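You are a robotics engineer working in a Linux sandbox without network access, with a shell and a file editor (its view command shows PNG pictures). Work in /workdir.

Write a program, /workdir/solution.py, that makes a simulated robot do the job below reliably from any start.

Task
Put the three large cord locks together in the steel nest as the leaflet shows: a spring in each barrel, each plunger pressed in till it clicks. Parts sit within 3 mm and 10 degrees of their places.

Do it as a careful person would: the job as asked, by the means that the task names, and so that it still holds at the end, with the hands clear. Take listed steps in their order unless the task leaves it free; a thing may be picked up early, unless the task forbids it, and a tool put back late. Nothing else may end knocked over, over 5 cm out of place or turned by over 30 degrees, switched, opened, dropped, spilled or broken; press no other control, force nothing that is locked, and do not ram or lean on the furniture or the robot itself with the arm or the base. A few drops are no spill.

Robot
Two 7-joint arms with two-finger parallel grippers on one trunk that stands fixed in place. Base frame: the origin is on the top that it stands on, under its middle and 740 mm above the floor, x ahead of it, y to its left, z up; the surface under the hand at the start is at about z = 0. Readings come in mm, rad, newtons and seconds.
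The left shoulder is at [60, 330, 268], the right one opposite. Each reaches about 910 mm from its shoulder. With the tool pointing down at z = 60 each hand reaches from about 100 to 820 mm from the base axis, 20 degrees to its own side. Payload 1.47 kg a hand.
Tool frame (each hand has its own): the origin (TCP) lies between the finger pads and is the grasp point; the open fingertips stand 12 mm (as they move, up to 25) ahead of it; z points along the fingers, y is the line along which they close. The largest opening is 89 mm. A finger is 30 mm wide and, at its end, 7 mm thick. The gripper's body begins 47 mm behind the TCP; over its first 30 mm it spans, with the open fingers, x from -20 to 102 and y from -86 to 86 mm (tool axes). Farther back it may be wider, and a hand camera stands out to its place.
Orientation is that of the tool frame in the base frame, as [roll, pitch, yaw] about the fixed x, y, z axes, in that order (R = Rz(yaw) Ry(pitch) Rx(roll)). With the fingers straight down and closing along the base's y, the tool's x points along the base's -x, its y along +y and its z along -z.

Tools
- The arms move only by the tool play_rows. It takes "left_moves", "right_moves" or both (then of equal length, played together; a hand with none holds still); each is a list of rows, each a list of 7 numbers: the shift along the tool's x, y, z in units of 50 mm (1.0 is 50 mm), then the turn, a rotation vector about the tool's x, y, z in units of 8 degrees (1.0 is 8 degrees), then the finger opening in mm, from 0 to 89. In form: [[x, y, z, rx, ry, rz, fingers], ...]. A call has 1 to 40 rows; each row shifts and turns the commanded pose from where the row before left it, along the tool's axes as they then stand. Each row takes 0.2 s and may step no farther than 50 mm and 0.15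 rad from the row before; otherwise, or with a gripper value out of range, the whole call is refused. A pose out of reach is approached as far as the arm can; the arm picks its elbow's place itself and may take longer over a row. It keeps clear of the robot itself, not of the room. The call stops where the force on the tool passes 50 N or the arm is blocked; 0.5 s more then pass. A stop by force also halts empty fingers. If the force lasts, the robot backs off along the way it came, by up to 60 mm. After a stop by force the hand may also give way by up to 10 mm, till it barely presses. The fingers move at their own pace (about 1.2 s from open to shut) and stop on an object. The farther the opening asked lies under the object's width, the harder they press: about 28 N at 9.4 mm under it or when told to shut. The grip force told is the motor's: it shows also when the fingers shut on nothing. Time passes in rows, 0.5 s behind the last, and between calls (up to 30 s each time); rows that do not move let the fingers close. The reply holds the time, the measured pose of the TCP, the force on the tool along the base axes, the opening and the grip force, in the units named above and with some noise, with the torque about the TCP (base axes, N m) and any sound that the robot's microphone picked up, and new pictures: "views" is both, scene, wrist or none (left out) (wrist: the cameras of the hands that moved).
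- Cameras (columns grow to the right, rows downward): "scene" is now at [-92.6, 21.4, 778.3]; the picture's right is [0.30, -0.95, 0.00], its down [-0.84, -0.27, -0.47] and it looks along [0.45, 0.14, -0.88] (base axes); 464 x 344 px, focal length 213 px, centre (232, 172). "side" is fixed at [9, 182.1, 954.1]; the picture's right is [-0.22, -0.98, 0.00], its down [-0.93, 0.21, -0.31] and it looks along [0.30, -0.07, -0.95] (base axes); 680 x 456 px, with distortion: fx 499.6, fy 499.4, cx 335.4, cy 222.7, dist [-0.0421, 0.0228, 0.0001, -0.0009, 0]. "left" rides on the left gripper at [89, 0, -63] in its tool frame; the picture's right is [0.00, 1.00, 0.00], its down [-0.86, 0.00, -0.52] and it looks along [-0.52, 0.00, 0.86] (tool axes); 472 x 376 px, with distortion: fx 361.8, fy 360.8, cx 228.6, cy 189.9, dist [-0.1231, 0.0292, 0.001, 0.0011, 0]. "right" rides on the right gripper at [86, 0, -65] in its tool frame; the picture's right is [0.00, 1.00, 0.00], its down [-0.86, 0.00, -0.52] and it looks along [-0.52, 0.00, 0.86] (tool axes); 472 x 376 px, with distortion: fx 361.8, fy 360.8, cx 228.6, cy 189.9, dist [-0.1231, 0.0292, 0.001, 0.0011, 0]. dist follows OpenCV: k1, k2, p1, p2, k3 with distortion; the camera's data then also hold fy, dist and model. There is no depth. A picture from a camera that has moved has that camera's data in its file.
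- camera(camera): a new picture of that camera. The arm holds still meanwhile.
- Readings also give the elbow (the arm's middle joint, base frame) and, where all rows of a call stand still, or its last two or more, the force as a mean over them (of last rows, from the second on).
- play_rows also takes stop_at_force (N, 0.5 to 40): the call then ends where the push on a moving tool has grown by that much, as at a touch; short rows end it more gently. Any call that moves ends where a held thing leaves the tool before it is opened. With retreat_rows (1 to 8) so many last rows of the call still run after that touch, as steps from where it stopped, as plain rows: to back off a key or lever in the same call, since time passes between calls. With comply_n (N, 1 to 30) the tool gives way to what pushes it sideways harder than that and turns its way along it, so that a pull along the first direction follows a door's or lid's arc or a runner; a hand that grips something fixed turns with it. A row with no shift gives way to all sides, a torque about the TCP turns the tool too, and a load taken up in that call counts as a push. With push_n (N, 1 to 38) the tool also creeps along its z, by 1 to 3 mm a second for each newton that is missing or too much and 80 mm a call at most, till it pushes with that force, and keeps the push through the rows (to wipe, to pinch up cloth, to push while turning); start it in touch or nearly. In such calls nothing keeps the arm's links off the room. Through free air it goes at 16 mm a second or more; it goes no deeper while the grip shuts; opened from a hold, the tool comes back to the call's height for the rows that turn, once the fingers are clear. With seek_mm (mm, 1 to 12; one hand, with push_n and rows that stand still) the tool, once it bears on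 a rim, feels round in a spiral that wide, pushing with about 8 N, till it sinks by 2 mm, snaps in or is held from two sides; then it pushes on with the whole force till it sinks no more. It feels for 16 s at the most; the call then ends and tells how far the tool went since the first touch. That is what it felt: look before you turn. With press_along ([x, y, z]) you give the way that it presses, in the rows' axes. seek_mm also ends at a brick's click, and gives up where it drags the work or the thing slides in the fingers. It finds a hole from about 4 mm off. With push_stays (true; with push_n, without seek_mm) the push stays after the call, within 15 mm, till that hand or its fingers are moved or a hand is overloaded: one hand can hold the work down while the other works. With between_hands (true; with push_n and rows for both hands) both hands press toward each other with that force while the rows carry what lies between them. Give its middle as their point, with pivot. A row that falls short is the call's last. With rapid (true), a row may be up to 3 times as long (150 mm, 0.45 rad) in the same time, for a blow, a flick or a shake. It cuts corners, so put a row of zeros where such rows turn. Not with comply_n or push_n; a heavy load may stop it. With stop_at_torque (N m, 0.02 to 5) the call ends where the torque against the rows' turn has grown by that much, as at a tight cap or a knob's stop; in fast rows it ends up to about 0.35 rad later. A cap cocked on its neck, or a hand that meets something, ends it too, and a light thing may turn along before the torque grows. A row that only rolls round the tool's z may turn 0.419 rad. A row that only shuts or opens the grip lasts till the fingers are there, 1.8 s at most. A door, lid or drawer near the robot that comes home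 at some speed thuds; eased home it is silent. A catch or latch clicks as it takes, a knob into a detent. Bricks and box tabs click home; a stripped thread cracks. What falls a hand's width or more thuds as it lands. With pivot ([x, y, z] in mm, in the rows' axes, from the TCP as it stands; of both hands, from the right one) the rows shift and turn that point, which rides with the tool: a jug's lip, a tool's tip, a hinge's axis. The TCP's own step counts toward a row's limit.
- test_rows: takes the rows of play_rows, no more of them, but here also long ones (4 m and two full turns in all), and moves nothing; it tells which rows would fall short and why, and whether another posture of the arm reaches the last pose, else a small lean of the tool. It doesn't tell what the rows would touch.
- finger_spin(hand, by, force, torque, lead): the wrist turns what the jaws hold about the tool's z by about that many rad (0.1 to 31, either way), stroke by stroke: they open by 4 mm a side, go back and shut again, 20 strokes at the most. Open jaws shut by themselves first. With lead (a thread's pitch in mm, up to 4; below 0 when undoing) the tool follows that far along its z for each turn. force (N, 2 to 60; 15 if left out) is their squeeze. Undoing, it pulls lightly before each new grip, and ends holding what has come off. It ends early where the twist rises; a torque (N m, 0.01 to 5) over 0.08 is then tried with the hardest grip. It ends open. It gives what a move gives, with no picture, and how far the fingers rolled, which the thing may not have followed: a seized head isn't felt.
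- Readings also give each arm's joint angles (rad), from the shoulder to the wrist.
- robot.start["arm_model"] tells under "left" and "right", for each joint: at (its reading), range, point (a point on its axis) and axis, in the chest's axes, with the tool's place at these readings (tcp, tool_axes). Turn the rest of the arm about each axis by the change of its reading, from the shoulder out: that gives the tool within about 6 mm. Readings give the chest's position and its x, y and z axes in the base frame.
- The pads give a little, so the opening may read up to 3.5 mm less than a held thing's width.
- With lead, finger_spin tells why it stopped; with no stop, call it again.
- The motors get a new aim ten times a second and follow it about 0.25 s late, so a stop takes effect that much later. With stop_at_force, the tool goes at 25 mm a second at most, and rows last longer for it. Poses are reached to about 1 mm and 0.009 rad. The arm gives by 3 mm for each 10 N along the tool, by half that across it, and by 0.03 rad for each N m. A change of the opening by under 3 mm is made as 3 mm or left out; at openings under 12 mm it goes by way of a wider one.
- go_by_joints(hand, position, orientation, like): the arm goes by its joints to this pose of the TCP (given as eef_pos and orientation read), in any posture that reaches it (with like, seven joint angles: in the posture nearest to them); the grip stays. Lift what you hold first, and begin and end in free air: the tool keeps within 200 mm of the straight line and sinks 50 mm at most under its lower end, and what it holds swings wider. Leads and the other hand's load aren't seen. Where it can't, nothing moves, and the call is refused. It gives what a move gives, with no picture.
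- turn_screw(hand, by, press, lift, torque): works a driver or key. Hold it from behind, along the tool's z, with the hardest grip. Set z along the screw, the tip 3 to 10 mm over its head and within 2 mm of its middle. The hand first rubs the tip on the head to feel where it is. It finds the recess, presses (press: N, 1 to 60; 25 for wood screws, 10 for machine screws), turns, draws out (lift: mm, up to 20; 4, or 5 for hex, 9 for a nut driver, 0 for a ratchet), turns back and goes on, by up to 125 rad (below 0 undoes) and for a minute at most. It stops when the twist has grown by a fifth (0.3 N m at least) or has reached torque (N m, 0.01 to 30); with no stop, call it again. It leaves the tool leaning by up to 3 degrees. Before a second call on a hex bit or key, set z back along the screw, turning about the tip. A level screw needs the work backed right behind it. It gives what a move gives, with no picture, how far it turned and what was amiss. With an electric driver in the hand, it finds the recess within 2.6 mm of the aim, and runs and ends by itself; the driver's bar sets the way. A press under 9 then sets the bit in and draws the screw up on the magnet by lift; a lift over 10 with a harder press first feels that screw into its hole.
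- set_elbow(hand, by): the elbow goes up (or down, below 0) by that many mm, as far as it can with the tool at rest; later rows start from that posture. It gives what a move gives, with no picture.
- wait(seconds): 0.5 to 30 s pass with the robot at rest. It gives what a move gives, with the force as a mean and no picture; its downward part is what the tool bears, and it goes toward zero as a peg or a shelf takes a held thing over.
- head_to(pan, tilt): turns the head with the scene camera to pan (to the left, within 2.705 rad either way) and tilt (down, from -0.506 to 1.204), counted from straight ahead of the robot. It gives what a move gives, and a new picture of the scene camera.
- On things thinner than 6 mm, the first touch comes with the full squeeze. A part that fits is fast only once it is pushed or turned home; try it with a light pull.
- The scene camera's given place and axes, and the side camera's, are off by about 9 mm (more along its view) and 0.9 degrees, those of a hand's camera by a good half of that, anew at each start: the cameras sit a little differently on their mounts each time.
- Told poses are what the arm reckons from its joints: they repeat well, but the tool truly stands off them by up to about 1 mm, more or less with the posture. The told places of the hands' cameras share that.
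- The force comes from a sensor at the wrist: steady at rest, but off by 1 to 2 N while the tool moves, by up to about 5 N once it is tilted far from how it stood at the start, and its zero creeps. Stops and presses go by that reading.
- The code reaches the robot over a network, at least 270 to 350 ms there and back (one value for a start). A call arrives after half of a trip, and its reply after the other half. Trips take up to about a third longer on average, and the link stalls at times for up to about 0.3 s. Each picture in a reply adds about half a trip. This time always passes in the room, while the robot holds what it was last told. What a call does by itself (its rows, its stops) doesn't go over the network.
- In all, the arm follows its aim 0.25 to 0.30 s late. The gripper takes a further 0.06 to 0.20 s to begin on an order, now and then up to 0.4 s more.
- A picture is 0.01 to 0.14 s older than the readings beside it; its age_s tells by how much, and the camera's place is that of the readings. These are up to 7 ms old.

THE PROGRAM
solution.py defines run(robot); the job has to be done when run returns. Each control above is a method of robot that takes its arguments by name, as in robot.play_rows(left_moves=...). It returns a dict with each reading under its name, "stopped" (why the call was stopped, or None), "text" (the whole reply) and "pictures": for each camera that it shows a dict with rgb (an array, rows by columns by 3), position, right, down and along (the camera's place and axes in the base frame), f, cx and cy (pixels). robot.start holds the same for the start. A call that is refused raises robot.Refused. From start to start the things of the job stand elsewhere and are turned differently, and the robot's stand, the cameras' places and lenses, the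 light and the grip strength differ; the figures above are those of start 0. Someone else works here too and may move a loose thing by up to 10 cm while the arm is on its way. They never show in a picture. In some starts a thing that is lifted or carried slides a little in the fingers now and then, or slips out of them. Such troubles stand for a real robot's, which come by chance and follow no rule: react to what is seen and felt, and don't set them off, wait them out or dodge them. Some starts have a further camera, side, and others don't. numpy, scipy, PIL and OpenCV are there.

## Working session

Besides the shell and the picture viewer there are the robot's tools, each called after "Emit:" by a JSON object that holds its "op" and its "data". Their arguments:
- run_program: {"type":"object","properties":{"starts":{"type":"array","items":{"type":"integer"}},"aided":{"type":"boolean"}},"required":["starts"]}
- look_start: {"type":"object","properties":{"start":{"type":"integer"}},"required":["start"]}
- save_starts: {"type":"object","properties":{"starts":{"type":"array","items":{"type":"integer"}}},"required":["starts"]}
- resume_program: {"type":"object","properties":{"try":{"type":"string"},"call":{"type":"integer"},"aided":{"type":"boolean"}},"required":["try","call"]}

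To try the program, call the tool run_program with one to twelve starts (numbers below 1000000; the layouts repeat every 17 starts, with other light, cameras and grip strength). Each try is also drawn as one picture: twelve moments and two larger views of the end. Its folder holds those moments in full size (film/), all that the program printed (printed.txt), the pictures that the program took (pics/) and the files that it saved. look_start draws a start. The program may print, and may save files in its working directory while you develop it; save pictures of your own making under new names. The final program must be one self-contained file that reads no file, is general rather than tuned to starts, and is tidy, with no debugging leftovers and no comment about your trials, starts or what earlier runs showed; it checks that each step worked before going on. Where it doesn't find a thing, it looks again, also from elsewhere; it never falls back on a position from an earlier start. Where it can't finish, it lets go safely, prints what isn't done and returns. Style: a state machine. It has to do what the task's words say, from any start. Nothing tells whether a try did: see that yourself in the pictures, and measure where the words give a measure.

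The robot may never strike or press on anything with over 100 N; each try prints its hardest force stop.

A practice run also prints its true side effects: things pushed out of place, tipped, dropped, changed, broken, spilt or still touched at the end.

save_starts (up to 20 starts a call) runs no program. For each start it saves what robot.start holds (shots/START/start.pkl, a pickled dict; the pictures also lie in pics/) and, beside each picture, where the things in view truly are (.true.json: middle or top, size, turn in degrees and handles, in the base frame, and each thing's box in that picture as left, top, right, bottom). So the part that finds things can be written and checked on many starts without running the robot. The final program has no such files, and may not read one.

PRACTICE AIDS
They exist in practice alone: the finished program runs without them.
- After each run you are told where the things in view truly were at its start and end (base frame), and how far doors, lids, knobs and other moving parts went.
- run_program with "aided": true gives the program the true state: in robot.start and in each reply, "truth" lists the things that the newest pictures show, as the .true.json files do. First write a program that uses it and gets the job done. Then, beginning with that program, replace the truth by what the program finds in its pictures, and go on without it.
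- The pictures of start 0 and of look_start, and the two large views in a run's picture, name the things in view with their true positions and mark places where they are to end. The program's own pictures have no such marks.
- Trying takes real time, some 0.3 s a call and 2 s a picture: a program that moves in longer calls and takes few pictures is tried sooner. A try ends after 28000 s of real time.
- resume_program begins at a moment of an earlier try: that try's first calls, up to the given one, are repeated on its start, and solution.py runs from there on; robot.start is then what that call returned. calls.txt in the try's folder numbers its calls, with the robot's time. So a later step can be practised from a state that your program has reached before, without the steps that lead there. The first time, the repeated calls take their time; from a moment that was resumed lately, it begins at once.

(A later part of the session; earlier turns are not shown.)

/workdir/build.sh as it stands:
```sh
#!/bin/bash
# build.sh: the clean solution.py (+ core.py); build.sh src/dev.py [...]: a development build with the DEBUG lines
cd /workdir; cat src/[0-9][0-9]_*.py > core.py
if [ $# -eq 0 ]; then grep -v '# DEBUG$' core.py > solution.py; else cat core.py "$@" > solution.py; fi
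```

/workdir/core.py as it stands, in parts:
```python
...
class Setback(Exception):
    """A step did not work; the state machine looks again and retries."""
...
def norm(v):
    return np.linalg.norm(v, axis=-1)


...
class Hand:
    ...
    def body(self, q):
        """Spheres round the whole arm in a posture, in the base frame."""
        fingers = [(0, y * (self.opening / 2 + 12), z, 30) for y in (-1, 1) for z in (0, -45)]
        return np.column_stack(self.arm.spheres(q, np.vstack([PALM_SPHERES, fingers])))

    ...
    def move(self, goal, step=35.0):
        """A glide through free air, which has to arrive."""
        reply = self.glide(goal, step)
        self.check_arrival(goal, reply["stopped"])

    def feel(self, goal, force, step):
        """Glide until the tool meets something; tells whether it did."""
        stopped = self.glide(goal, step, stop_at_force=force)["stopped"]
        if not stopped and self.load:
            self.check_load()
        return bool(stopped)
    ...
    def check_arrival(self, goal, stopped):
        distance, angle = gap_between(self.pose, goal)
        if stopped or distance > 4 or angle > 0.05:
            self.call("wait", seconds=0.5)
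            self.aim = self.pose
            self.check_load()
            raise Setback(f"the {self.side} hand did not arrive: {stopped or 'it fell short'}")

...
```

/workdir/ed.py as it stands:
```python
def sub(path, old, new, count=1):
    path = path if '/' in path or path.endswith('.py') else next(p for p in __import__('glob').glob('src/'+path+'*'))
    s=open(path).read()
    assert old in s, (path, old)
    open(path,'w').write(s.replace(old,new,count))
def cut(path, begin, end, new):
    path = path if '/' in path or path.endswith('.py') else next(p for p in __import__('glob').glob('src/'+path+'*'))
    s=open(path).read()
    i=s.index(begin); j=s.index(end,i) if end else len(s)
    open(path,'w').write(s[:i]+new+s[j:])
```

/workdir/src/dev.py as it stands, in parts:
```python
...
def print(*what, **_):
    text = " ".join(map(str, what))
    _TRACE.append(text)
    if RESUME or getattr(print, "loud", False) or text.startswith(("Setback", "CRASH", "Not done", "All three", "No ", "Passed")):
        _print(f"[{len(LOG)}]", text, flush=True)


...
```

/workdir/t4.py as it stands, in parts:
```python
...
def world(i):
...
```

```bash
cd /workdir && python3 - <<'EOF'
from ed import *
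sub('60','''        self.check_arrival(goal, reply["stopped"])
        return True

    def look''','''        self.check_arrival(goal, reply["stopped"])
        if norm(self.body(self.q) - self.body(q)).max() > 70:
            self.balked = np.vstack([self.balked, q])
            raise Setback(f"the {self.side} arm has taken another posture than the one asked for")
        return True

    def look''')
EOF
./build.sh && python3 lint.py 120 && cat > t74.py <<'EOF'
from t4 import *
rows=pickle.load(open('/tmp/swings2.pkl','rb'))
s,H,b=world(0)
d=np.array([norm(H[sd=='right'].body(q)-H[sd=='right'].body(like)).max() for f,k,sd,q0,like,q,why in rows if q is not None])
print(len(d),np.sort(d)[-15:].round(),np.percentile(d,[50,90,99]))
EOF
python3 t74.py; ./build.sh src/dev.py
```

```text
unused local no_bias _grasp
unused local no_bias _hand
unused def __str__
unused local change_of_hands _grasp
undefined set() 2454 lines
3197 [ 25.  25.  26.  27.  27.  29.  30.  31.  32.  40.  51. 207. 214. 354.
 402.] [ 2.5219614   6.84357901 16.31613181]
```

Emit:
{"op": "run_program", "data": {"starts": [273,290,307,275,320,322,310,321]}}

```text
start 273: the program ran to its end; ended at 658 s after 358 calls; force stops 0; side effects: none; picture: runs/055_start273/film.png
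truly, at the start (base frame, mm): large lock barrel middle [210.0, 85.0, 18.0], turned -123.0 degrees; large lock spring middle [309.0, -486.0, 7.0], turned -2.0 degrees; large lock barrel middle [159.0, -127.0, 18.0], turned -19.0 degrees; large lock barrel middle [120.0, 51.0, 18.0], turned 155.0 degrees; large lock spring middle [346.0, -380.0, 7.0], turned 33.0 degrees; large lock plunger middle [334.0, 31.0, 6.0], turned 153.0 degrees; large lock plunger middle [346.0, -219.0, 6.0], turned -141.0 degrees; large lock plunger middle [216.0, -55.0, 6.0], turned -106.0 degrees; leaflet middle [496.0, -208.0, 133.0], turned -89.0 degrees; barrel rack middle [268.0, 15.0, 9.0], turned -90.0 degrees; plunger rack middle [268.0, -365.0, 9.0], turned -90.0 degrees
truly, at the end (base frame, mm): large lock barrel middle [258.0, -217.0, 24.0], turned -90.0 degrees; large lock spring middle [258.0, -175.0, 17.0], turned 46.0 degrees; large lock barrel middle [258.0, -133.0, 24.0], turned 90.0 degrees; large lock spring middle [258.0, -217.0, 17.0], turned 119.0 degrees; large lock barrel middle [258.0, -175.0, 24.0], turned 90.0 degrees; large lock plunger middle [258.0, -133.0, 40.0], turned -90.0 degrees; large lock plunger middle [258.0, -175.0, 40.0], turned -90.0 degrees; large lock plunger middle [258.0, -217.0, 40.0], turned -89.0 degrees
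[186] Setback in take: the fingers did not close on the spring (flat) at (166, -205)
[205] Setback in carry: the spring has slipped out
[358] All three cord locks are together.

start 290: the program ran to its end; ended at 616 s after 346 calls; force stops 0; side effects: none; picture: runs/055_start290/film.png
truly, at the start (base frame, mm): large lock barrel middle [210.0, 85.0, 18.0], turned -123.0 degrees; large lock spring middle [309.0, -486.0, 7.0], turned -2.0 degrees; large lock barrel middle [159.0, -127.0, 18.0], turned -19.0 degrees; large lock barrel middle [120.0, 51.0, 18.0], turned 155.0 degrees; large lock spring middle [346.0, -380.0, 7.0], turned 33.0 degrees; large lock plunger middle [334.0, 31.0, 6.0], turned 153.0 degrees; large lock plunger middle [346.0, -219.0, 6.0], turned -141.0 degrees; large lock plunger middle [216.0, -55.0, 6.0], turned -106.0 degrees; leaflet middle [496.0, -208.0, 133.0], turned -89.0 degrees; plunger rack middle [268.0, -365.0, 9.0], turned -90.0 degrees; barrel rack middle [268.0, 15.0, 9.0], turned -90.0 degrees
truly, at the end (base frame, mm): large lock barrel middle [258.0, -217.0, 24.0], turned -90.0 degrees; large lock barrel middle [258.0, -133.0, 24.0], turned 90.0 degrees; large lock spring middle [258.0, -217.0, 17.0], turned 123.0 degrees; large lock barrel middle [258.0, -175.0, 24.0], turned 90.0 degrees; large lock plunger middle [258.0, -133.0, 40.0], turned -90.0 degrees; large lock plunger middle [258.0, -175.0, 40.0], turned -91.0 degrees; large lock plunger middle [258.0, -217.0, 40.0], turned -89.0 degrees
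[346] All three cord locks are together.

start 307: the program ran to its end; ended at 636 s after 344 calls; force stops 0; side effects: none; picture: runs/055_start307/film.png
truly, at the start (base frame, mm): large lock barrel middle [210.0, 85.0, 18.0], turned -123.0 degrees; large lock barrel middle [159.0, -127.0, 18.0], turned -19.0 degrees; large lock barrel middle [120.0, 51.0, 18.0], turned 155.0 degrees; large lock spring middle [346.0, -380.0, 7.0], turned 33.0 degrees; large lock plunger middle [334.0, 31.0, 6.0], turned 153.0 degrees; large lock plunger middle [346.0, -219.0, 6.0], turned -141.0 degrees; large lock plunger middle [216.0, -55.0, 6.0], turned -106.0 degrees; leaflet middle [496.0, -208.0, 133.0], turned -89.0 degrees; barrel rack middle [268.0, 15.0, 9.0], turned -90.0 degrees; plunger rack middle [268.0, -365.0, 9.0], turned -90.0 degrees
truly, at the end (base frame, mm): large lock barrel middle [258.0, -217.0, 24.0], turned -90.0 degrees; large lock barrel middle [258.0, -133.0, 24.0], turned 90.0 degrees; large lock spring middle [258.0, -217.0, 17.0], turned 89.0 degrees; large lock barrel middle [258.0, -175.0, 24.0], turned -90.0 degrees; large lock plunger middle [258.0, -133.0, 40.0], turned -91.0 degrees; large lock plunger middle [258.0, -175.0, 40.0], turned -90.0 degrees; large lock plunger middle [258.0, -217.0, 40.0], turned -90.0 degrees
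[344] All three cord locks are together.

start 275: the program ran to its end; ended at 445 s after 230 calls; force stops 0; side effects: none; picture: runs/055_start275/film.png
truly, at the start (base frame, mm): large lock barrel middle [261.0, -151.0, 18.0], turned -155.0 degrees; large lock spring middle [481.0, -383.0, 7.0], turned 108.0 degrees; large lock barrel middle [379.0, -41.0, 18.0], turned -158.0 degrees; large lock spring middle [502.0, -151.0, 7.0], turned 25.0 degrees; large lock barrel middle [454.0, -145.0, 18.0], turned 154.0 degrees; large lock spring middle [654.0, -272.0, 7.0], turned 32.0 degrees; large lock plunger middle [378.0, -346.0, 6.0], turned -147.0 degrees; large lock plunger middle [387.0, -264.0, 6.0], turned -152.0 degrees; large lock plunger middle [326.0, -156.0, 6.0], turned -33.0 degrees; leaflet middle [569.0, 26.0, 133.0], turned -44.0 degrees; plunger rack middle [518.0, -281.0, 9.0], turned -45.0 degrees; barrel rack middle [250.0, -12.0, 9.0], turned -45.0 degrees
truly, at the end (base frame, mm): large lock barrel middle [407.0, -183.0, 24.0], turned -46.0 degrees; large lock spring middle [377.0, -154.0, 17.0], turned -99.0 degrees; large lock barrel middle [377.0, -154.0, 24.0], turned -45.0 degrees; large lock spring middle [347.0, -124.0, 17.0], turned 178.0 degrees; large lock barrel middle [347.0, -124.0, 24.0], turned 135.0 degrees; large lock spring middle [406.0, -183.0, 17.0], turned 12.0 degrees; large lock plunger middle [377.0, -154.0, 40.0], turned -47.0 degrees; large lock plunger middle [407.0, -183.0, 40.0], turned 134.0 degrees; large lock plunger middle [347.0, -124.0, 40.0], turned -48.0 degrees
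[197] Setback in approach: the plunger (flat) at (387, -265) is not seen there any more
[230] All three cord locks are together.

start 320: the program ran to its end; ended at 584 s after 329 calls; force stops 0; side effects: none; picture: runs/055_start320/film.png
truly, at the start (base frame, mm): large lock barrel middle [423.0, -102.0, 18.0], turned 57.0 degrees; large lock spring middle [288.0, -138.0, 7.0], turned 162.0 degrees; large lock barrel middle [235.0, 77.0, 18.0], turned 81.0 degrees; large lock spring middle [408.0, -185.0, 13.0], turned 42.0 degrees; large lock barrel middle [212.0, -121.0, 18.0], turned 20.0 degrees; large lock spring middle [467.0, -130.0, 7.0], turned -158.0 degrees; large lock plunger middle [346.0, -67.0, 6.0], turned 153.0 degrees; large lock plunger middle [583.0, -370.0, 6.0], turned 146.0 degrees; large lock plunger middle [309.0, -194.0, 6.0], turned 45.0 degrees; leaflet middle [549.0, 23.0, 133.0], turned -45.0 degrees; plunger rack middle [518.0, -281.0, 9.0], turned -45.0 degrees; barrel rack middle [250.0, -12.0, 9.0], turned -45.0 degrees
truly, at the end (base frame, mm): large lock barrel middle [347.0, -123.0, 24.0], turned -45.0 degrees; large lock spring middle [348.0, -123.0, 17.0], turned 110.0 degrees; large lock barrel middle [407.0, -183.0, 24.0], turned -45.0 degrees; large lock spring middle [407.0, -184.0, 17.0], turned 134.0 degrees; large lock barrel middle [377.0, -153.0, 24.0], turned -45.0 degrees; large lock spring middle [377.0, -153.0, 17.0], turned 165.0 degrees; large lock plunger middle [407.0, -183.0, 40.0], turned -46.0 degrees; large lock plunger middle [377.0, -153.0, 40.0], turned -46.0 degrees; large lock plunger middle [347.0, -124.0, 40.0], turned -45.0 degrees
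[113] Setback in carry: the barrel has slipped out
[122] Setback in check_barrel: the barrel does not sit in pocket 2
[329] All three cord locks are together.

start 322: the program ran to its end; ended at 476 s after 260 calls; force stops 0; side effects: none; picture: runs/055_start322/film.png
truly, at the start (base frame, mm): large lock barrel middle [130.0, -117.0, 18.0], turned 125.0 degrees; large lock spring middle [323.0, -528.0, 7.0], turned -3.0 degrees; large lock barrel middle [207.0, -250.0, 18.0], turned -71.0 degrees; large lock spring middle [382.0, -260.0, 7.0], turned -58.0 degrees; large lock barrel middle [442.0, -5.0, 18.0], turned -54.0 degrees; large lock spring middle [371.0, -174.0, 7.0], turned -19.0 degrees; large lock plunger middle [230.0, -498.0, 6.0], turned 105.0 degrees; large lock plunger middle [367.0, -325.0, 6.0], turned 94.0 degrees; large lock plunger middle [168.0, -304.0, 6.0], turned 131.0 degrees; barrel rack middle [318.0, -35.0, 9.0], turned -90.0 degrees; plunger rack middle [318.0, -415.0, 9.0], turned -90.0 degrees; leaflet middle [535.0, -313.0, 133.0], turned -82.0 degrees
truly, at the end (base frame, mm): large lock barrel middle [308.0, -225.0, 24.0], turned 90.0 degrees; large lock spring middle [309.0, -267.0, 17.0], turned 95.0 degrees; large lock barrel middle [308.0, -183.0, 24.0], turned -90.0 degrees; large lock spring middle [308.0, -224.0, 17.0], turned -17.0 degrees; large lock barrel middle [308.0, -267.0, 24.0], turned -90.0 degrees; large lock spring middle [308.0, -184.0, 17.0], turned -13.0 degrees; large lock plunger middle [308.0, -267.0, 40.0], turned -88.0 degrees; large lock plunger middle [308.0, -183.0, 40.0], turned 89.0 degrees; large lock plunger middle [308.0, -225.0, 40.0], turned -89.0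 degrees
[145] Setback in carry: the plunger has slipped out
[190] Setback in carry: the plunger cannot be brought to its place
[260] All three cord locks are together.

start 310: the program ran to its end; ended at 479 s after 255 calls; force stops 0; side effects: none; picture: runs/055_start310/film.png
truly, at the start (base frame, mm): large lock barrel middle [356.0, -184.0, 18.0], turned -87.0 degrees; large lock barrel middle [181.0, 124.0, 18.0], turned -179.0 degrees; large lock barrel middle [163.0, -186.0, 18.0], turned -164.0 degrees; large lock spring middle [308.0, -251.0, 7.0], turned -126.0 degrees; large lock plunger middle [208.0, -10.0, 6.0], turned -180.0 degrees; large lock plunger middle [201.0, -160.0, 6.0], turned 171.0 degrees; large lock plunger middle [191.0, -271.0, 6.0], turned -113.0 degrees; leaflet middle [494.0, -207.0, 133.0], turned -94.0 degrees; plunger rack middle [268.0, -365.0, 9.0], turned -90.0 degrees; barrel rack middle [268.0, 15.0, 9.0], turned -90.0 degrees
truly, at the end (base frame, mm): large lock barrel middle [258.0, -175.0, 24.0], turned -90.0 degrees; large lock barrel middle [258.0, -217.0, 24.0], turned -89.0 degrees; large lock barrel middle [258.0, -133.0, 24.0], turned -90.0 degrees; large lock plunger middle [258.0, -133.0, 40.0], turned -90.0 degrees; large lock plunger middle [258.0, -175.0, 40.0], turned -89.0 degrees; large lock plunger middle [258.0, -217.0, 40.0], turned -88.0 degrees
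[255] All three cord locks are together.

start 321: the program ran to its end; ended at 572 s after 296 calls; force stops 0; side effects: none; picture: runs/055_start321/film.png
truly, at the start (base frame, mm): large lock barrel middle [249.0, -1.0, 10.0], turned 38.0 degrees; large lock barrel middle [409.0, -100.0, 18.0], turned -48.0 degrees; large lock spring middle [482.0, -111.0, 7.0], turned -13.0 degrees; large lock barrel middle [445.0, -143.0, 18.0], turned -122.0 degrees; large lock spring middle [494.0, -396.0, 7.0], turned 34.0 degrees; large lock plunger middle [593.0, -228.0, 6.0], turned 123.0 degrees; large lock plunger middle [543.0, -172.0, 6.0], turned -111.0 degrees; large lock plunger middle [340.0, -222.0, 6.0], turned -94.0 degrees; leaflet middle [616.0, -28.0, 133.0], turned -48.0 degrees; barrel rack middle [286.0, 40.0, 9.0], turned -49.0 degrees; plunger rack middle [518.0, -281.0, 9.0], turned -45.0 degrees
truly, at the end (base frame, mm): large lock barrel middle [407.0, -183.0, 24.0], turned 135.0 degrees; large lock barrel middle [347.0, -123.0, 24.0], turned -45.0 degrees; large lock barrel middle [377.0, -153.0, 24.0], turned -45.0 degrees; large lock plunger middle [407.0, -183.0, 40.0], turned -44.0 degrees; large lock plunger middle [347.0, -123.0, 40.0], turned -44.0 degrees; large lock plunger middle [377.0, -153.0, 40.0], turned -43.0 degrees
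[133] Setback in carry: the spring has slipped out
[296] All three cord locks are together.
```

```bash
cd /workdir && mkdir -p bak && rm -rf bak/src_ctx12 && cp -r src bak/src_ctx12 && ./build.sh && cp solution.py bak/solution_ctx12.py && md5sum solution.py && grep -n "==\|Setback" runs/055_start322/trace.txt | sed -n 30,75p | cut -c1-150
```

```text
2121518a300bf6880e1fcf8435922855  solution.py
58:== insert call 104 t=188
60:== leave_in_place call 106 t=193
61:== check_spring call 109 t=197
63:== approach call 112 t=201 right spring (upright) at (324, -528) cost 1.2/0.0 tilt 0 pocket 2
64:== take call 117 t=212
66:== carry call 121 t=221
68:== insert call 123 t=223
70:== leave_in_place call 125 t=228
71:== check_spring call 128 t=233
73:== approach call 131 t=237 left plunger (flat) at (367, -326) cost 4.7/0.9 tilt 20 STAGED pocket 0
74:== take call 136 t=250
76:== carry call 142 t=264
78:Setback in carry: the plunger has slipped out
79:== recover call 145 t=270
80:== look_round call 146 t=272
81:== approach call 149 t=275 right plunger (flat) at (206, -115) cost 3.9/0.3 tilt 63 pocket 0
82:== take call 155 t=290
84:== carry call 161 t=303
87:== insert call 164 t=309
89:== leave_in_place call 166 t=316
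90:== press call 169 t=320
96:== approach call 179 t=334 right plunger (flat) at (167, -304) cost 2.0/0.0 tilt 55 pocket 1
97:== take call 184 t=343
99:== carry call 190 t=355
100:Setback in carry: the plunger cannot be brought to its place
101:== recover call 190 t=355
102:== carry call 191 t=356
103:== set_down call 193 t=359
105:== approach call 198 t=369 right plunger (flat) at (218, -225) cost 1.4/0.3 tilt 63 pocket 1
106:== take call 201 t=372
108:== carry call 207 t=384
111:== insert call 211 t=392
113:== leave_in_place call 213 t=398
114:== press call 216 t=402
121:== approach call 227 t=418 right plunger (flat) at (230, -498) cost 0.7/0.0 tilt 55 pocket 2
122:== take call 232 t=426
124:== carry call 238 t=438
127:== insert call 242 t=446
129:== leave_in_place call 244 t=452
130:== press call 247 t=456
137:== put_away call 258 t=472
138:== withdraw call 258 t=472
```

View /workdir/runs/055_start307/film.png

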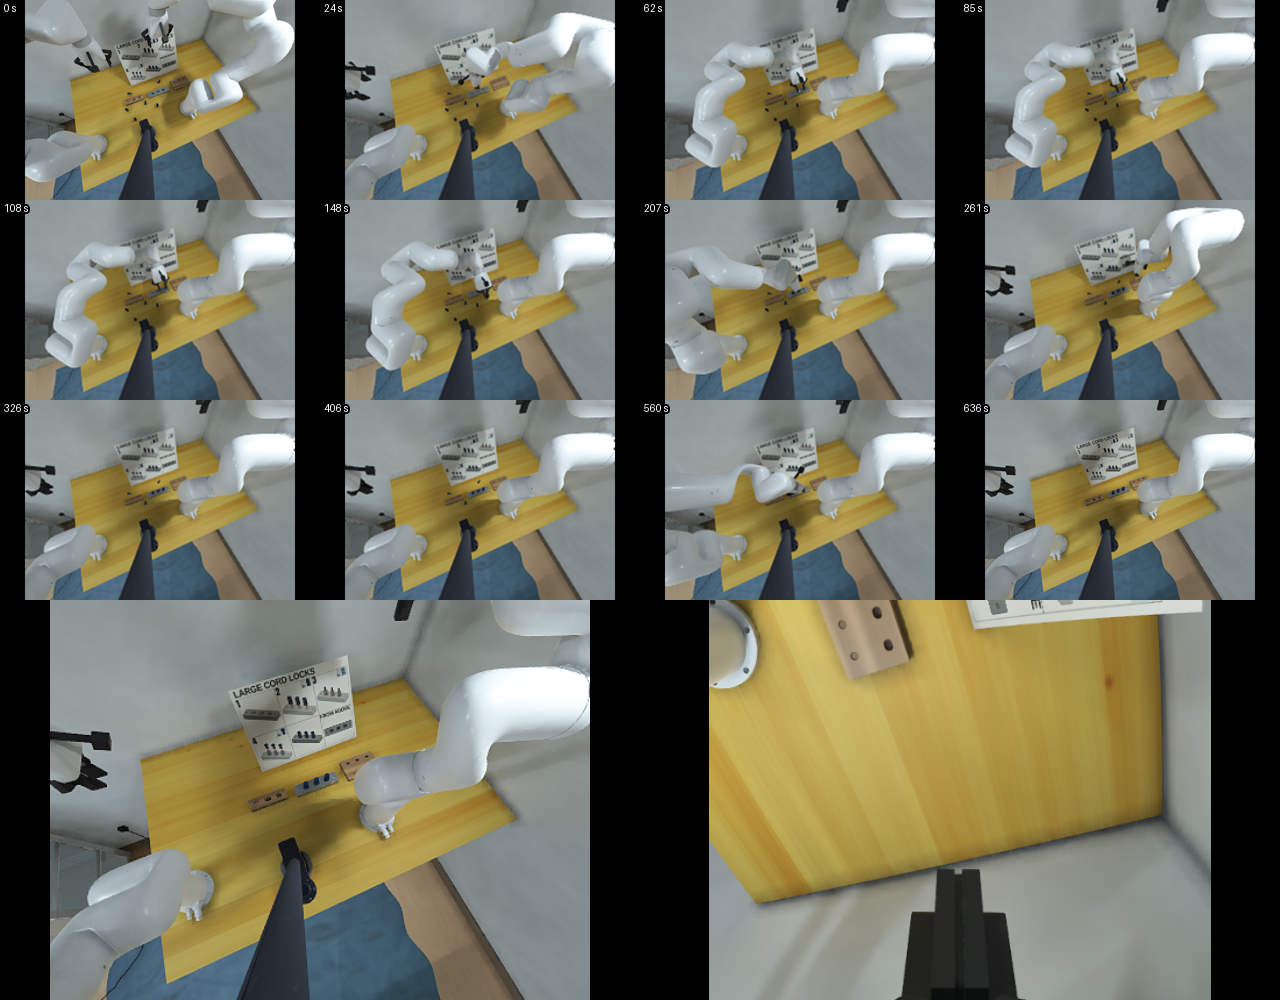

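Emit:
{"op": "run_program", "data": {"starts": [341,342,343,344,345,346,348,350,352,354,355,356]}}

```text
start 341: the program ran to its end; ended at 640 s after 349 calls; force stops 0; side effects: none; picture: runs/056_start341/film.png
truly, at the start (base frame, mm): large lock barrel middle [210.0, 85.0, 18.0], turned -123.0 degrees; large lock barrel middle [159.0, -127.0, 18.0], turned -19.0 degrees; large lock barrel middle [120.0, 51.0, 18.0], turned 155.0 degrees; large lock spring middle [346.0, -380.0, 7.0], turned 33.0 degrees; large lock plunger middle [334.0, 31.0, 6.0], turned 153.0 degrees; large lock plunger middle [346.0, -219.0, 6.0], turned -141.0 degrees; large lock plunger middle [216.0, -55.0, 6.0], turned -106.0 degrees; leaflet middle [496.0, -208.0, 133.0], turned -89.0 degrees; barrel rack middle [268.0, 15.0, 9.0], turned -90.0 degrees; plunger rack middle [268.0, -365.0, 9.0], turned -90.0 degrees
truly, at the end (base frame, mm): large lock barrel middle [258.0, -217.0, 24.0], turned -90.0 degrees; large lock barrel middle [258.0, -133.0, 24.0], turned 90.0 degrees; large lock spring middle [258.0, -217.0, 17.0], turned 127.0 degrees; large lock barrel middle [258.0, -175.0, 24.0], turned 90.0 degrees; large lock plunger middle [258.0, -133.0, 40.0], turned -91.0 degrees; large lock plunger middle [258.0, -175.0, 40.0], turned -90.0 degrees; large lock plunger middle [258.0, -217.0, 40.0], turned -90.0 degrees
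All three cord locks are together.

start 342: the program ran to its end; ended at 458 s after 241 calls; force stops 0; side effects: none; picture: runs/056_start342/film.png
truly, at the start (base frame, mm): large lock barrel middle [304.0, -249.0, 18.0], turned 25.0 degrees; large lock spring middle [518.0, -169.0, 7.0], turned 115.0 degrees; large lock barrel middle [360.0, -91.0, 18.0], turned -13.0 degrees; large lock spring middle [460.0, -356.0, 7.0], turned -64.0 degrees; large lock barrel middle [194.0, -78.0, 18.0], turned 25.0 degrees; large lock spring middle [404.0, -119.0, 7.0], turned -66.0 degrees; large lock plunger middle [374.0, -286.0, 6.0], turned -110.0 degrees; large lock plunger middle [607.0, -268.0, 6.0], turned -163.0 degrees; large lock plunger middle [273.0, -120.0, 6.0], turned 59.0 degrees; leaflet middle [566.0, -9.0, 133.0], turned -42.0 degrees; barrel rack middle [250.0, -12.0, 9.0], turned -45.0 degrees; plunger rack middle [518.0, -281.0, 9.0], turned -45.0 degrees
truly, at the end (base frame, mm): large lock barrel middle [377.0, -153.0, 24.0], turned 135.0 degrees; large lock spring middle [377.0, -153.0, 17.0], turned 96.0 degrees; large lock barrel middle [347.0, -124.0, 24.0], turned -45.0 degrees; large lock barrel middle [407.0, -183.0, 24.0], turned 135.0 degrees; large lock spring middle [348.0, -124.0, 17.0], turned 15.0 degrees; large lock plunger middle [377.0, -153.0, 40.0], turned -44.0 degrees; large lock plunger middle [347.0, -124.0, 40.0], turned -41.0 degrees; large lock plunger middle [407.0, -183.0, 40.0], turned -45.0 degrees
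Setback in carry: the barrel has slipped out
All three cord locks are together.

start 343: the program ran to its end; ended at 405 s after 216 calls; force stops 0; side effects: none; picture: runs/056_start343/film.png
truly, at the start (base frame, mm): large lock barrel middle [261.0, -151.0, 18.0], turned -155.0 degrees; large lock spring middle [481.0, -383.0, 7.0], turned 108.0 degrees; large lock barrel middle [379.0, -41.0, 18.0], turned -158.0 degrees; large lock spring middle [502.0, -151.0, 7.0], turned 25.0 degrees; large lock barrel middle [454.0, -145.0, 18.0], turned 154.0 degrees; large lock spring middle [654.0, -272.0, 7.0], turned 32.0 degrees; large lock plunger middle [378.0, -346.0, 6.0], turned -147.0 degrees; large lock plunger middle [387.0, -264.0, 6.0], turned -152.0 degrees; large lock plunger middle [326.0, -156.0, 6.0], turned -33.0 degrees; leaflet middle [569.0, 26.0, 133.0], turned -44.0 degrees; plunger rack middle [518.0, -281.0, 9.0], turned -45.0 degrees; barrel rack middle [250.0, -12.0, 9.0], turned -45.0 degrees
truly, at the end (base frame, mm): large lock barrel middle [407.0, -183.0, 24.0], turned -45.0 degrees; large lock spring middle [377.0, -153.0, 17.0], turned -115.0 degrees; large lock barrel middle [377.0, -153.0, 24.0], turned -45.0 degrees; large lock spring middle [347.0, -124.0, 17.0], turned 136.0 degrees; large lock barrel middle [347.0, -124.0, 24.0], turned 135.0 degrees; large lock spring middle [407.0, -183.0, 17.0], turned -15.0 degrees; large lock plunger middle [377.0, -153.0, 40.0], turned 135.0 degrees; large lock plunger middle [407.0, -183.0, 40.0], turned -45.0 degrees; large lock plunger middle [347.0, -124.0, 40.0], turned -45.0 degrees
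All three cord locks are together.

start 344: the program ran to its end; ended at 541 s after 289 calls; force stops 0; side effects: none; picture: runs/056_start344/film.png
truly, at the start (base frame, mm): large lock barrel middle [356.0, -184.0, 18.0], turned -87.0 degrees; large lock barrel middle [181.0, 124.0, 18.0], turned -179.0 degrees; large lock barrel middle [163.0, -186.0, 18.0], turned -164.0 degrees; large lock plunger middle [208.0, -10.0, 6.0], turned -180.0 degrees; large lock plunger middle [201.0, -160.0, 6.0], turned 171.0 degrees; large lock plunger middle [191.0, -271.0, 6.0], turned -113.0 degrees; leaflet middle [494.0, -207.0, 133.0], turned -94.0 degrees; barrel rack middle [268.0, 15.0, 9.0], turned -90.0 degrees; plunger rack middle [268.0, -365.0, 9.0], turned -90.0 degrees
truly, at the end (base frame, mm): large lock barrel middle [258.0, -175.0, 24.0], turned -90.0 degrees; large lock spring middle [258.0, -216.0, 17.0], turned 7.0 degrees; large lock barrel middle [258.0, -217.0, 24.0], turned -90.0 degrees; large lock barrel middle [258.0, -133.0, 24.0], turned -90.0 degrees; large lock plunger middle [258.0, -133.0, 40.0], turned -95.0 degrees; large lock plunger middle [258.0, -175.0, 40.0], turned -89.0 degrees; large lock plunger middle [258.0, -217.0, 40.0], turned -93.0 degrees
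Setback in carry: the spring has slipped out
All three cord locks are together.

start 345: the program ran to its end; ended at 465 s after 260 calls; force stops 0; side effects: none; picture: runs/056_start345/film.png
truly, at the start (base frame, mm): large lock barrel middle [252.0, 440.0, 18.0], turned -104.0 degrees; large lock spring middle [191.0, -83.0, 7.0], turned 96.0 degrees; large lock barrel middle [194.0, 271.0, 18.0], turned 84.0 degrees; large lock barrel middle [447.0, 341.0, 18.0], turned -33.0 degrees; large lock plunger middle [300.0, 125.0, 6.0], turned -26.0 degrees; large lock plunger middle [194.0, 83.0, 6.0], turned -59.0 degrees; large lock plunger middle [166.0, -40.0, 6.0], turned 170.0 degrees; leaflet middle [506.0, 95.0, 133.0], turned -92.0 degrees; plunger rack middle [268.0, -65.0, 9.0], turned -90.0 degrees; barrel rack middle [268.0, 315.0, 9.0], turned -90.0 degrees
truly, at the end (base frame, mm): large lock barrel middle [258.0, 125.0, 24.0], turned -90.0 degrees; large lock spring middle [258.0, 125.0, 17.0], turned 180.0 degrees; large lock barrel middle [258.0, 167.0, 24.0], turned 89.0 degrees; large lock barrel middle [258.0, 83.0, 24.0], turned -90.0 degrees; large lock plunger middle [258.0, 125.0, 40.0], turned -91.0 degrees; large lock plunger middle [258.0, 83.0, 40.0], turned -91.0 degrees; large lock plunger middle [258.0, 167.0, 40.0], turned -93.0 degrees; plunger rack middle [268.0, -65.0, 9.0], turned -90.0 degrees
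All three cord locks are together.

start 346: the program ran to its end; ended at 413 s after 236 calls; force stops 0; side effects: none; picture: runs/056_start346/film.png
truly, at the start (base frame, mm): large lock barrel middle [385.0, -102.0, 18.0], turned 85.0 degrees; large lock barrel middle [317.0, -168.0, 18.0], turned 157.0 degrees; large lock spring middle [568.0, -319.0, 7.0], turned 102.0 degrees; large lock barrel middle [413.0, -355.0, 18.0], turned -27.0 degrees; large lock spring middle [397.0, -66.0, 7.0], turned 150.0 degrees; large lock plunger middle [299.0, -231.0, 6.0], turned -126.0 degrees; large lock plunger middle [468.0, -97.0, 6.0], turned -51.0 degrees; large lock plunger middle [355.0, -23.0, 6.0], turned 20.0 degrees; leaflet middle [587.0, 0.0, 133.0], turned -41.0 degrees; barrel rack middle [250.0, -12.0, 9.0], turned -45.0 degrees; plunger rack middle [568.0, -256.0, 9.0], turned -26.0 degrees
truly, at the end (base frame, mm): large lock barrel middle [348.0, -124.0, 24.0], turned 135.0 degrees; large lock barrel middle [377.0, -153.0, 24.0], turned 134.0 degrees; large lock spring middle [407.0, -183.0, 17.0], turned 169.0 degrees; large lock barrel middle [407.0, -183.0, 24.0], turned -46.0 degrees; large lock plunger middle [348.0, -124.0, 40.0], turned -46.0 degrees; large lock plunger middle [407.0, -183.0, 40.0], turned -49.0 degrees; large lock plunger middle [377.0, -153.0, 40.0], turned -49.0 degrees
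All three cord locks are together.

start 348: the program ran to its end; ended at 411 s after 231 calls; force stops 0; side effects: none; picture: runs/056_start348/film.png
truly, at the start (base frame, mm): large lock barrel middle [143.0, -30.0, 18.0], turned -177.0 degrees; large lock spring middle [373.0, -64.0, 7.0], turned 125.0 degrees; large lock barrel middle [302.0, -169.0, 18.0], turned -62.0 degrees; large lock spring middle [429.0, -47.0, 7.0], turned -117.0 degrees; large lock barrel middle [277.0, -219.0, 18.0], turned 35.0 degrees; large lock spring middle [436.0, -141.0, 7.0], turned 144.0 degrees; large lock plunger middle [466.0, -113.0, 6.0], turned -105.0 degrees; large lock plunger middle [357.0, -275.0, 6.0], turned -28.0 degrees; large lock plunger middle [327.0, -238.0, 6.0], turned 155.0 degrees; leaflet middle [566.0, 29.0, 133.0], turned -44.0 degrees; barrel rack middle [250.0, -12.0, 9.0], turned -45.0 degrees; plunger rack middle [518.0, -281.0, 9.0], turned -45.0 degrees
truly, at the end (base frame, mm): large lock barrel middle [407.0, -183.0, 24.0], turned 135.0 degrees; large lock spring middle [377.0, -153.0, 17.0], turned 61.0 degrees; large lock barrel middle [347.0, -124.0, 24.0], turned -45.0 degrees; large lock barrel middle [377.0, -153.0, 24.0], turned 136.0 degrees; large lock plunger middle [347.0, -124.0, 40.0], turned -45.0 degrees; large lock plunger middle [377.0, -153.0, 40.0], turned -43.0 degrees; large lock plunger middle [407.0, -183.0, 40.0], turned -46.0 degrees
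All three cord locks are together.

start 350: the program ran to its end; ended at 670 s after 365 calls; force stops 0; side effects: none; picture: runs/056_start350/film.png
truly, at the start (base frame, mm): large lock barrel middle [409.0, -68.0, 18.0], turned -3.0 degrees; large lock spring middle [643.0, -332.0, 7.0], turned 154.0 degrees; large lock barrel middle [315.0, -248.0, 18.0], turned 66.0 degrees; large lock spring middle [443.0, -218.0, 7.0], turned 120.0 degrees; large lock barrel middle [108.0, 26.0, 18.0], turned 76.0 degrees; large lock spring middle [573.0, -243.0, 7.0], turned 136.0 degrees; large lock plunger middle [500.0, -146.0, 6.0], turned 0.0 degrees; large lock plunger middle [282.0, -94.0, 6.0], turned 92.0 degrees; large lock plunger middle [434.0, -377.0, 6.0], turned 52.0 degrees; leaflet middle [597.0, 9.0, 133.0], turned -46.0 degrees; barrel rack middle [250.0, -12.0, 9.0], turned -45.0 degrees; plunger rack middle [518.0, -281.0, 9.0], turned -45.0 degrees
truly, at the end (base frame, mm): large lock barrel middle [347.0, -124.0, 24.0], turned -46.0 degrees; large lock barrel middle [407.0, -183.0, 24.0], turned 135.0 degrees; large lock barrel middle [377.0, -153.0, 24.0], turned 135.0 degrees; large lock plunger middle [347.0, -124.0, 40.0], turned -46.0 degrees; large lock plunger middle [407.0, -183.0, 40.0], turned -44.0 degrees; large lock plunger middle [377.0, -153.0, 40.0], turned -45.0 degrees
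Setback in carry: the barrel has slipped out
Setback in carry: the barrel has slipped out
Setback in approach: the barrel (edge) at (312, -218) is not seen there any more
Setback in carry: the barrel has slipped out
Setback in take: the fingers did not close on the barrel (flat) at (313, -216)
Setback in take: the fingers did not close on the barrel (flat) at (311, -215)
All three cord locks are together.

start 352: the program ran to its end; ended at 510 s after 277 calls; force stops 0; side effects: none; picture: runs/056_start352/film.png
truly, at the start (base frame, mm): large lock barrel middle [499.0, 457.0, 18.0], turned -131.0 degrees; large lock spring middle [282.0, 195.0, 7.0], turned -143.0 degrees; large lock barrel middle [307.0, 337.0, 18.0], turned 116.0 degrees; large lock spring middle [435.0, -197.0, 7.0], turned 166.0 degrees; large lock barrel middle [281.0, 125.0, 18.0], turned 144.0 degrees; large lock spring middle [449.0, -154.0, 7.0], turned 166.0 degrees; large lock plunger middle [457.0, 206.0, 6.0], turned 42.0 degrees; large lock plunger middle [323.0, 67.0, 6.0], turned 9.0 degrees; large lock plunger middle [438.0, 130.0, 6.0], turned 37.0 degrees; leaflet middle [608.0, 82.0, 133.0], turned -92.0 degrees; plunger rack middle [410.0, -89.0, 9.0], turned -67.0 degrees; barrel rack middle [368.0, 315.0, 9.0], turned -90.0 degrees
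truly, at the end (base frame, mm): large lock barrel middle [358.0, 83.0, 24.0], turned 90.0 degrees; large lock spring middle [358.0, 167.0, 17.0], turned -54.0 degrees; large lock barrel middle [358.0, 125.0, 24.0], turned 90.0 degrees; large lock spring middle [358.0, 83.0, 17.0], turned 177.0 degrees; large lock barrel middle [358.0, 167.0, 24.0], turned 90.0 degrees; large lock plunger middle [358.0, 83.0, 40.0], turned -89.0 degrees; large lock plunger middle [358.0, 125.0, 40.0], turned -88.0 degrees; large lock plunger middle [358.0, 167.0, 40.0], turned -93.0 degrees
Setback in take: the fingers did not close on the spring (upright) at (436, -196)
All three cord locks are together.

start 354: the program ran to its end; ended at 553 s after 326 calls; force stops 0; side effects: none; picture: runs/056_start354/film.png
truly, at the start (base frame, mm): large lock barrel middle [423.0, -102.0, 18.0], turned 57.0 degrees; large lock spring middle [288.0, -138.0, 7.0], turned 162.0 degrees; large lock barrel middle [235.0, 77.0, 18.0], turned 81.0 degrees; large lock spring middle [408.0, -185.0, 13.0], turned 42.0 degrees; large lock barrel middle [212.0, -121.0, 18.0], turned 20.0 degrees; large lock spring middle [467.0, -130.0, 7.0], turned -158.0 degrees; large lock plunger middle [346.0, -67.0, 6.0], turned 153.0 degrees; large lock plunger middle [583.0, -370.0, 6.0], turned 146.0 degrees; large lock plunger middle [309.0, -194.0, 6.0], turned 45.0 degrees; leaflet middle [549.0, 23.0, 133.0], turned -45.0 degrees; plunger rack middle [518.0, -281.0, 9.0], turned -45.0 degrees; barrel rack middle [250.0, -12.0, 9.0], turned -45.0 degrees
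truly, at the end (base frame, mm): large lock barrel middle [347.0, -123.0, 24.0], turned 135.0 degrees; large lock spring middle [348.0, -124.0, 17.0], turned -67.0 degrees; large lock barrel middle [407.0, -183.0, 24.0], turned 135.0 degrees; large lock spring middle [406.0, -182.0, 17.0], turned 22.0 degrees; large lock barrel middle [377.0, -153.0, 24.0], turned 135.0 degrees; large lock spring middle [377.0, -153.0, 17.0], turned 169.0 degrees; large lock plunger middle [407.0, -183.0, 40.0], turned -46.0 degrees; large lock plunger middle [377.0, -153.0, 40.0], turned -43.0 degrees; large lock plunger middle [347.0, -123.0, 40.0], turned -45.0 degrees
Setback in take: the barrel has slipped out
Setback in take: the fingers did not close on the spring (flat) at (356, -260)
All three cord locks are together.

start 355: the program ran to its end; ended at 490 s after 267 calls; force stops 0; side effects: none; picture: runs/056_start355/film.png
truly, at the start (base frame, mm): large lock barrel middle [249.0, -1.0, 10.0], turned 38.0 degrees; large lock spring middle [351.0, -80.0, 7.0], turned 168.0 degrees; large lock barrel middle [409.0, -100.0, 18.0], turned -48.0 degrees; large lock spring middle [482.0, -111.0, 7.0], turned -13.0 degrees; large lock barrel middle [445.0, -143.0, 18.0], turned -122.0 degrees; large lock spring middle [494.0, -396.0, 7.0], turned 34.0 degrees; large lock plunger middle [593.0, -228.0, 6.0], turned 123.0 degrees; large lock plunger middle [543.0, -172.0, 6.0], turned -111.0 degrees; large lock plunger middle [340.0, -222.0, 6.0], turned -94.0 degrees; barrel rack middle [286.0, 40.0, 9.0], turned -49.0 degrees; leaflet middle [616.0, -28.0, 133.0], turned -48.0 degrees; plunger rack middle [518.0, -281.0, 9.0], turned -45.0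 degrees
truly, at the end (base frame, mm): large lock barrel middle [407.0, -183.0, 24.0], turned -45.0 degrees; large lock spring middle [348.0, -123.0, 17.0], turned -115.0 degrees; large lock barrel middle [347.0, -124.0, 24.0], turned -45.0 degrees; large lock spring middle [377.0, -153.0, 17.0], turned -61.0 degrees; large lock barrel middle [377.0, -153.0, 24.0], turned -45.0 degrees; large lock plunger middle [407.0, -183.0, 40.0], turned -44.0 degrees; large lock plunger middle [347.0, -124.0, 40.0], turned -43.0 degrees; large lock plunger middle [377.0, -153.0, 40.0], turned 135.0 degrees; barrel rack middle [286.0, 40.0, 9.0], turned -49.0 degrees
Setback in carry: the plunger has slipped out
All three cord locks are together.

start 356: the program ran to its end; ended at 463 s after 250 calls; force stops 0; side effects: none; picture: runs/056_start356/film.png
truly, at the start (base frame, mm): large lock barrel middle [130.0, -117.0, 18.0], turned 125.0 degrees; large lock spring middle [323.0, -528.0, 7.0], turned -3.0 degrees; large lock barrel middle [207.0, -250.0, 18.0], turned -71.0 degrees; large lock spring middle [382.0, -260.0, 7.0], turned -58.0 degrees; large lock barrel middle [442.0, -5.0, 18.0], turned -54.0 degrees; large lock spring middle [371.0, -174.0, 7.0], turned -19.0 degrees; large lock plunger middle [230.0, -498.0, 6.0], turned 105.0 degrees; large lock plunger middle [367.0, -325.0, 6.0], turned 95.0 degrees; large lock plunger middle [168.0, -304.0, 6.0], turned 131.0 degrees; barrel rack middle [318.0, -35.0, 9.0], turned -90.0 degrees; leaflet middle [535.0, -313.0, 133.0], turned -82.0 degrees; plunger rack middle [318.0, -415.0, 9.0], turned -90.0 degrees
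truly, at the end (base frame, mm): large lock barrel middle [308.0, -225.0, 24.0], turned 90.0 degrees; large lock spring middle [308.0, -267.0, 17.0], turned 105.0 degrees; large lock barrel middle [308.0, -183.0, 24.0], turned -90.0 degrees; large lock spring middle [308.0, -225.0, 17.0], turned 28.0 degrees; large lock barrel middle [308.0, -267.0, 24.0], turned -90.0 degrees; large lock spring middle [308.0, -183.0, 17.0], turned 63.0 degrees; large lock plunger middle [308.0, -267.0, 40.0], turned -93.0 degrees; large lock plunger middle [308.0, -183.0, 40.0], turned 90.0 degrees; large lock plunger middle [308.0, -225.0, 40.0], turned -92.0 degrees
Setback in take: the fingers did not close on the plunger (flat) at (367, -325)
All three cord locks are together.
```

View /workdir/runs/056_start350/film.png

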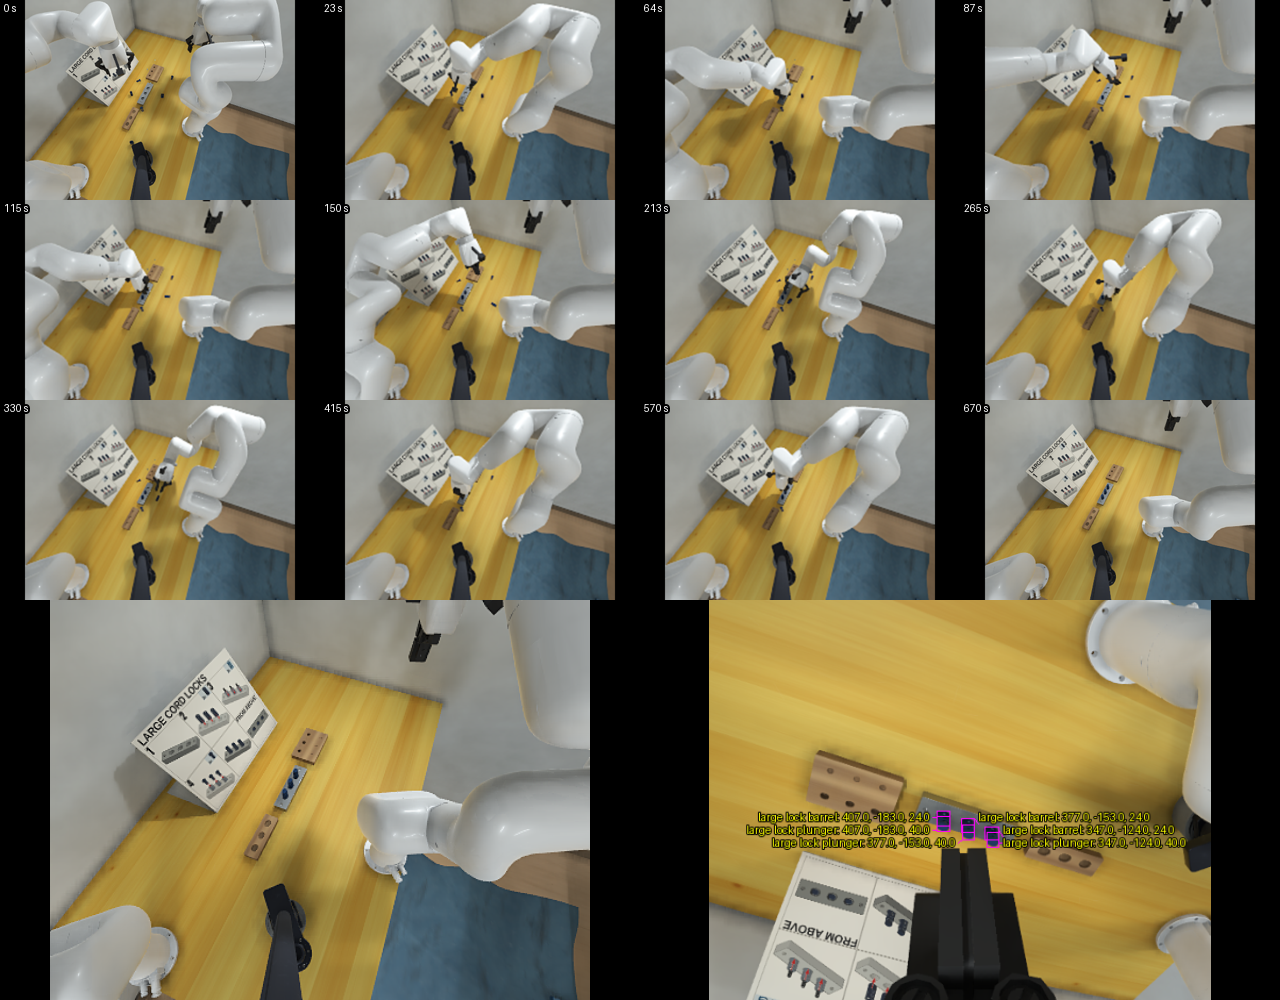

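```bash
cd /workdir && md5sum solution.py runs/056_start350/solution.py bak/solution_ctx12.py && grep -n "DEBUG\|open(\|pickle\|truth\|imwrite\|TODO" solution.py; head -24 solution.py; grep -n "#" solution.py | grep -iv "^[0-9]*:# ---\|    # ----" | cut -c1-170 | head -70
```

```text
2121518a300bf6880e1fcf8435922855  solution.py
2121518a300bf6880e1fcf8435922855  runs/056_start350/solution.py
2121518a300bf6880e1fcf8435922855  bak/solution_ctx12.py
"""Assemble three cord locks in the steel nest: barrels, then springs, then plungers pressed till they click.

Lengths are in mm and angles in rad. Poses are 4 x 4 matrices in the robot's base frame unless named otherwise.
"""
import itertools
import math
from dataclasses import dataclass, replace
from functools import cached_property, lru_cache

import cv2
import numpy as np
from scipy import ndimage
from scipy.spatial.transform import Rotation

SIDES = ("left", "right")
UP = np.array([0.0, 0.0, 1.0])
rad = math.radians


class Setback(Exception):
    """A step did not work; the state machine looks again and retries."""


# ---------------------------------------------------------------- geometry
137:# Spheres round the right arm's links: link, centre from the link's origin with all joints at zero, radius.
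144:# Spheres round the gripper's body, its camera and the block on its back, in the tool frame.
149:JOINT_GIVE = np.array([1.8, 1.9, 0.5, 0.7, 2.0, 3.6, 3.6]) * 1e-6    # rad for each N mm
310:# Weights on red, green and blue that make a thing brighter than what lies round it.
359:        self.bite = bite          # how far the fingers reach down a standing part
360:        self.station = station    # how far from its top a lying part is pinched
395:SEATS = {BARREL: POCKET_FLOOR, SPRING: BORE_FLOOR, PLUNGER: BORE_FLOOR + SPRING.height}    # where each foot rests
661:CLOSE_LOOK = 260.0    # from this near, a part's openings show
829:    if SPRING in shapes:    # thin coils blur into the ground, so that they show too small
873:        self.puzzles = []             # places where something showed that was not made out
875:        self.crowded = set()          # the pockets in which a loose spring may stand
876:        self.stacks = [{}, {}, {}]    # for each pocket: shape -> pose in the nest's frame
1053:LINK_MARGINS = np.array([14, 14, 14, 14, 11, 7])    # the arm picks its elbow's place itself, which moves the wrist less
1054:LEAST_ELBOW_RISE = 25.0                # with a lower elbow the arm may end a swing in a posture of its own choice
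1055:ARM_MARGIN = np.array([0, 0, 0, 8])    # added to the other arm's spheres
1091:        self.balked = np.zeros((0, 7))    # postures that the arm was stopped at or could not get to
1470:FINGER_CORNER, FINGER_ROUNDING = 12.0, 3.85    # where the fingertip's corners are, and their radius
1473:# Ways to vary a pinch: the tool's pitch in degrees, how far the part is from the fingertip's middle, and the cost.
1477:# Ways to push a part: the tool's heading from the stroke in degrees, the opening, where along the tool's y the pushing
1478:# face lies, how far ahead of the tool's axis it is, its half width, and the cost.
1489:    entry: np.ndarray = None    # where the fingers come down, if need be a little beside the pose
1551:    # With a corner of the fingers at its top and the tool leaning far over, a part can be stood up in one go.
1616:    # A spring is the same all round and from both ends; the fingers best close across the bore's narrow way.
1783:POCKET_END, POCKET_BEVEL = 10.45, 3.0    # from a pocket's middle to its end wall; the bevel round its mouth
1784:FINGER_DEPTH = 9.2                       # how deep a fingertip's corner goes into the middle of a pocket
1848:PATIENCE = 16          # setbacks and detours allowed between two finished steps
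1850:MOST_PRESS = 43.0      # N
1851:MOST_PRESSES = 3       # on one plunger
1852:INSPECTION = 190.0     # the distance from which a doubtful thing is looked at
1853:# Where to try, along and across the nest, when a part lands on a rim.
1865:        self.fingertip = self.offset = None      # the finger that works in a pocket; where the spring stands in it
1867:        self.wanted, self.lost = BARREL, None    # the kind of part needed next; where one went missing
2118:        # The spring goes over the nearer end; the other finger hangs in the next pocket or past the nest's end.
```

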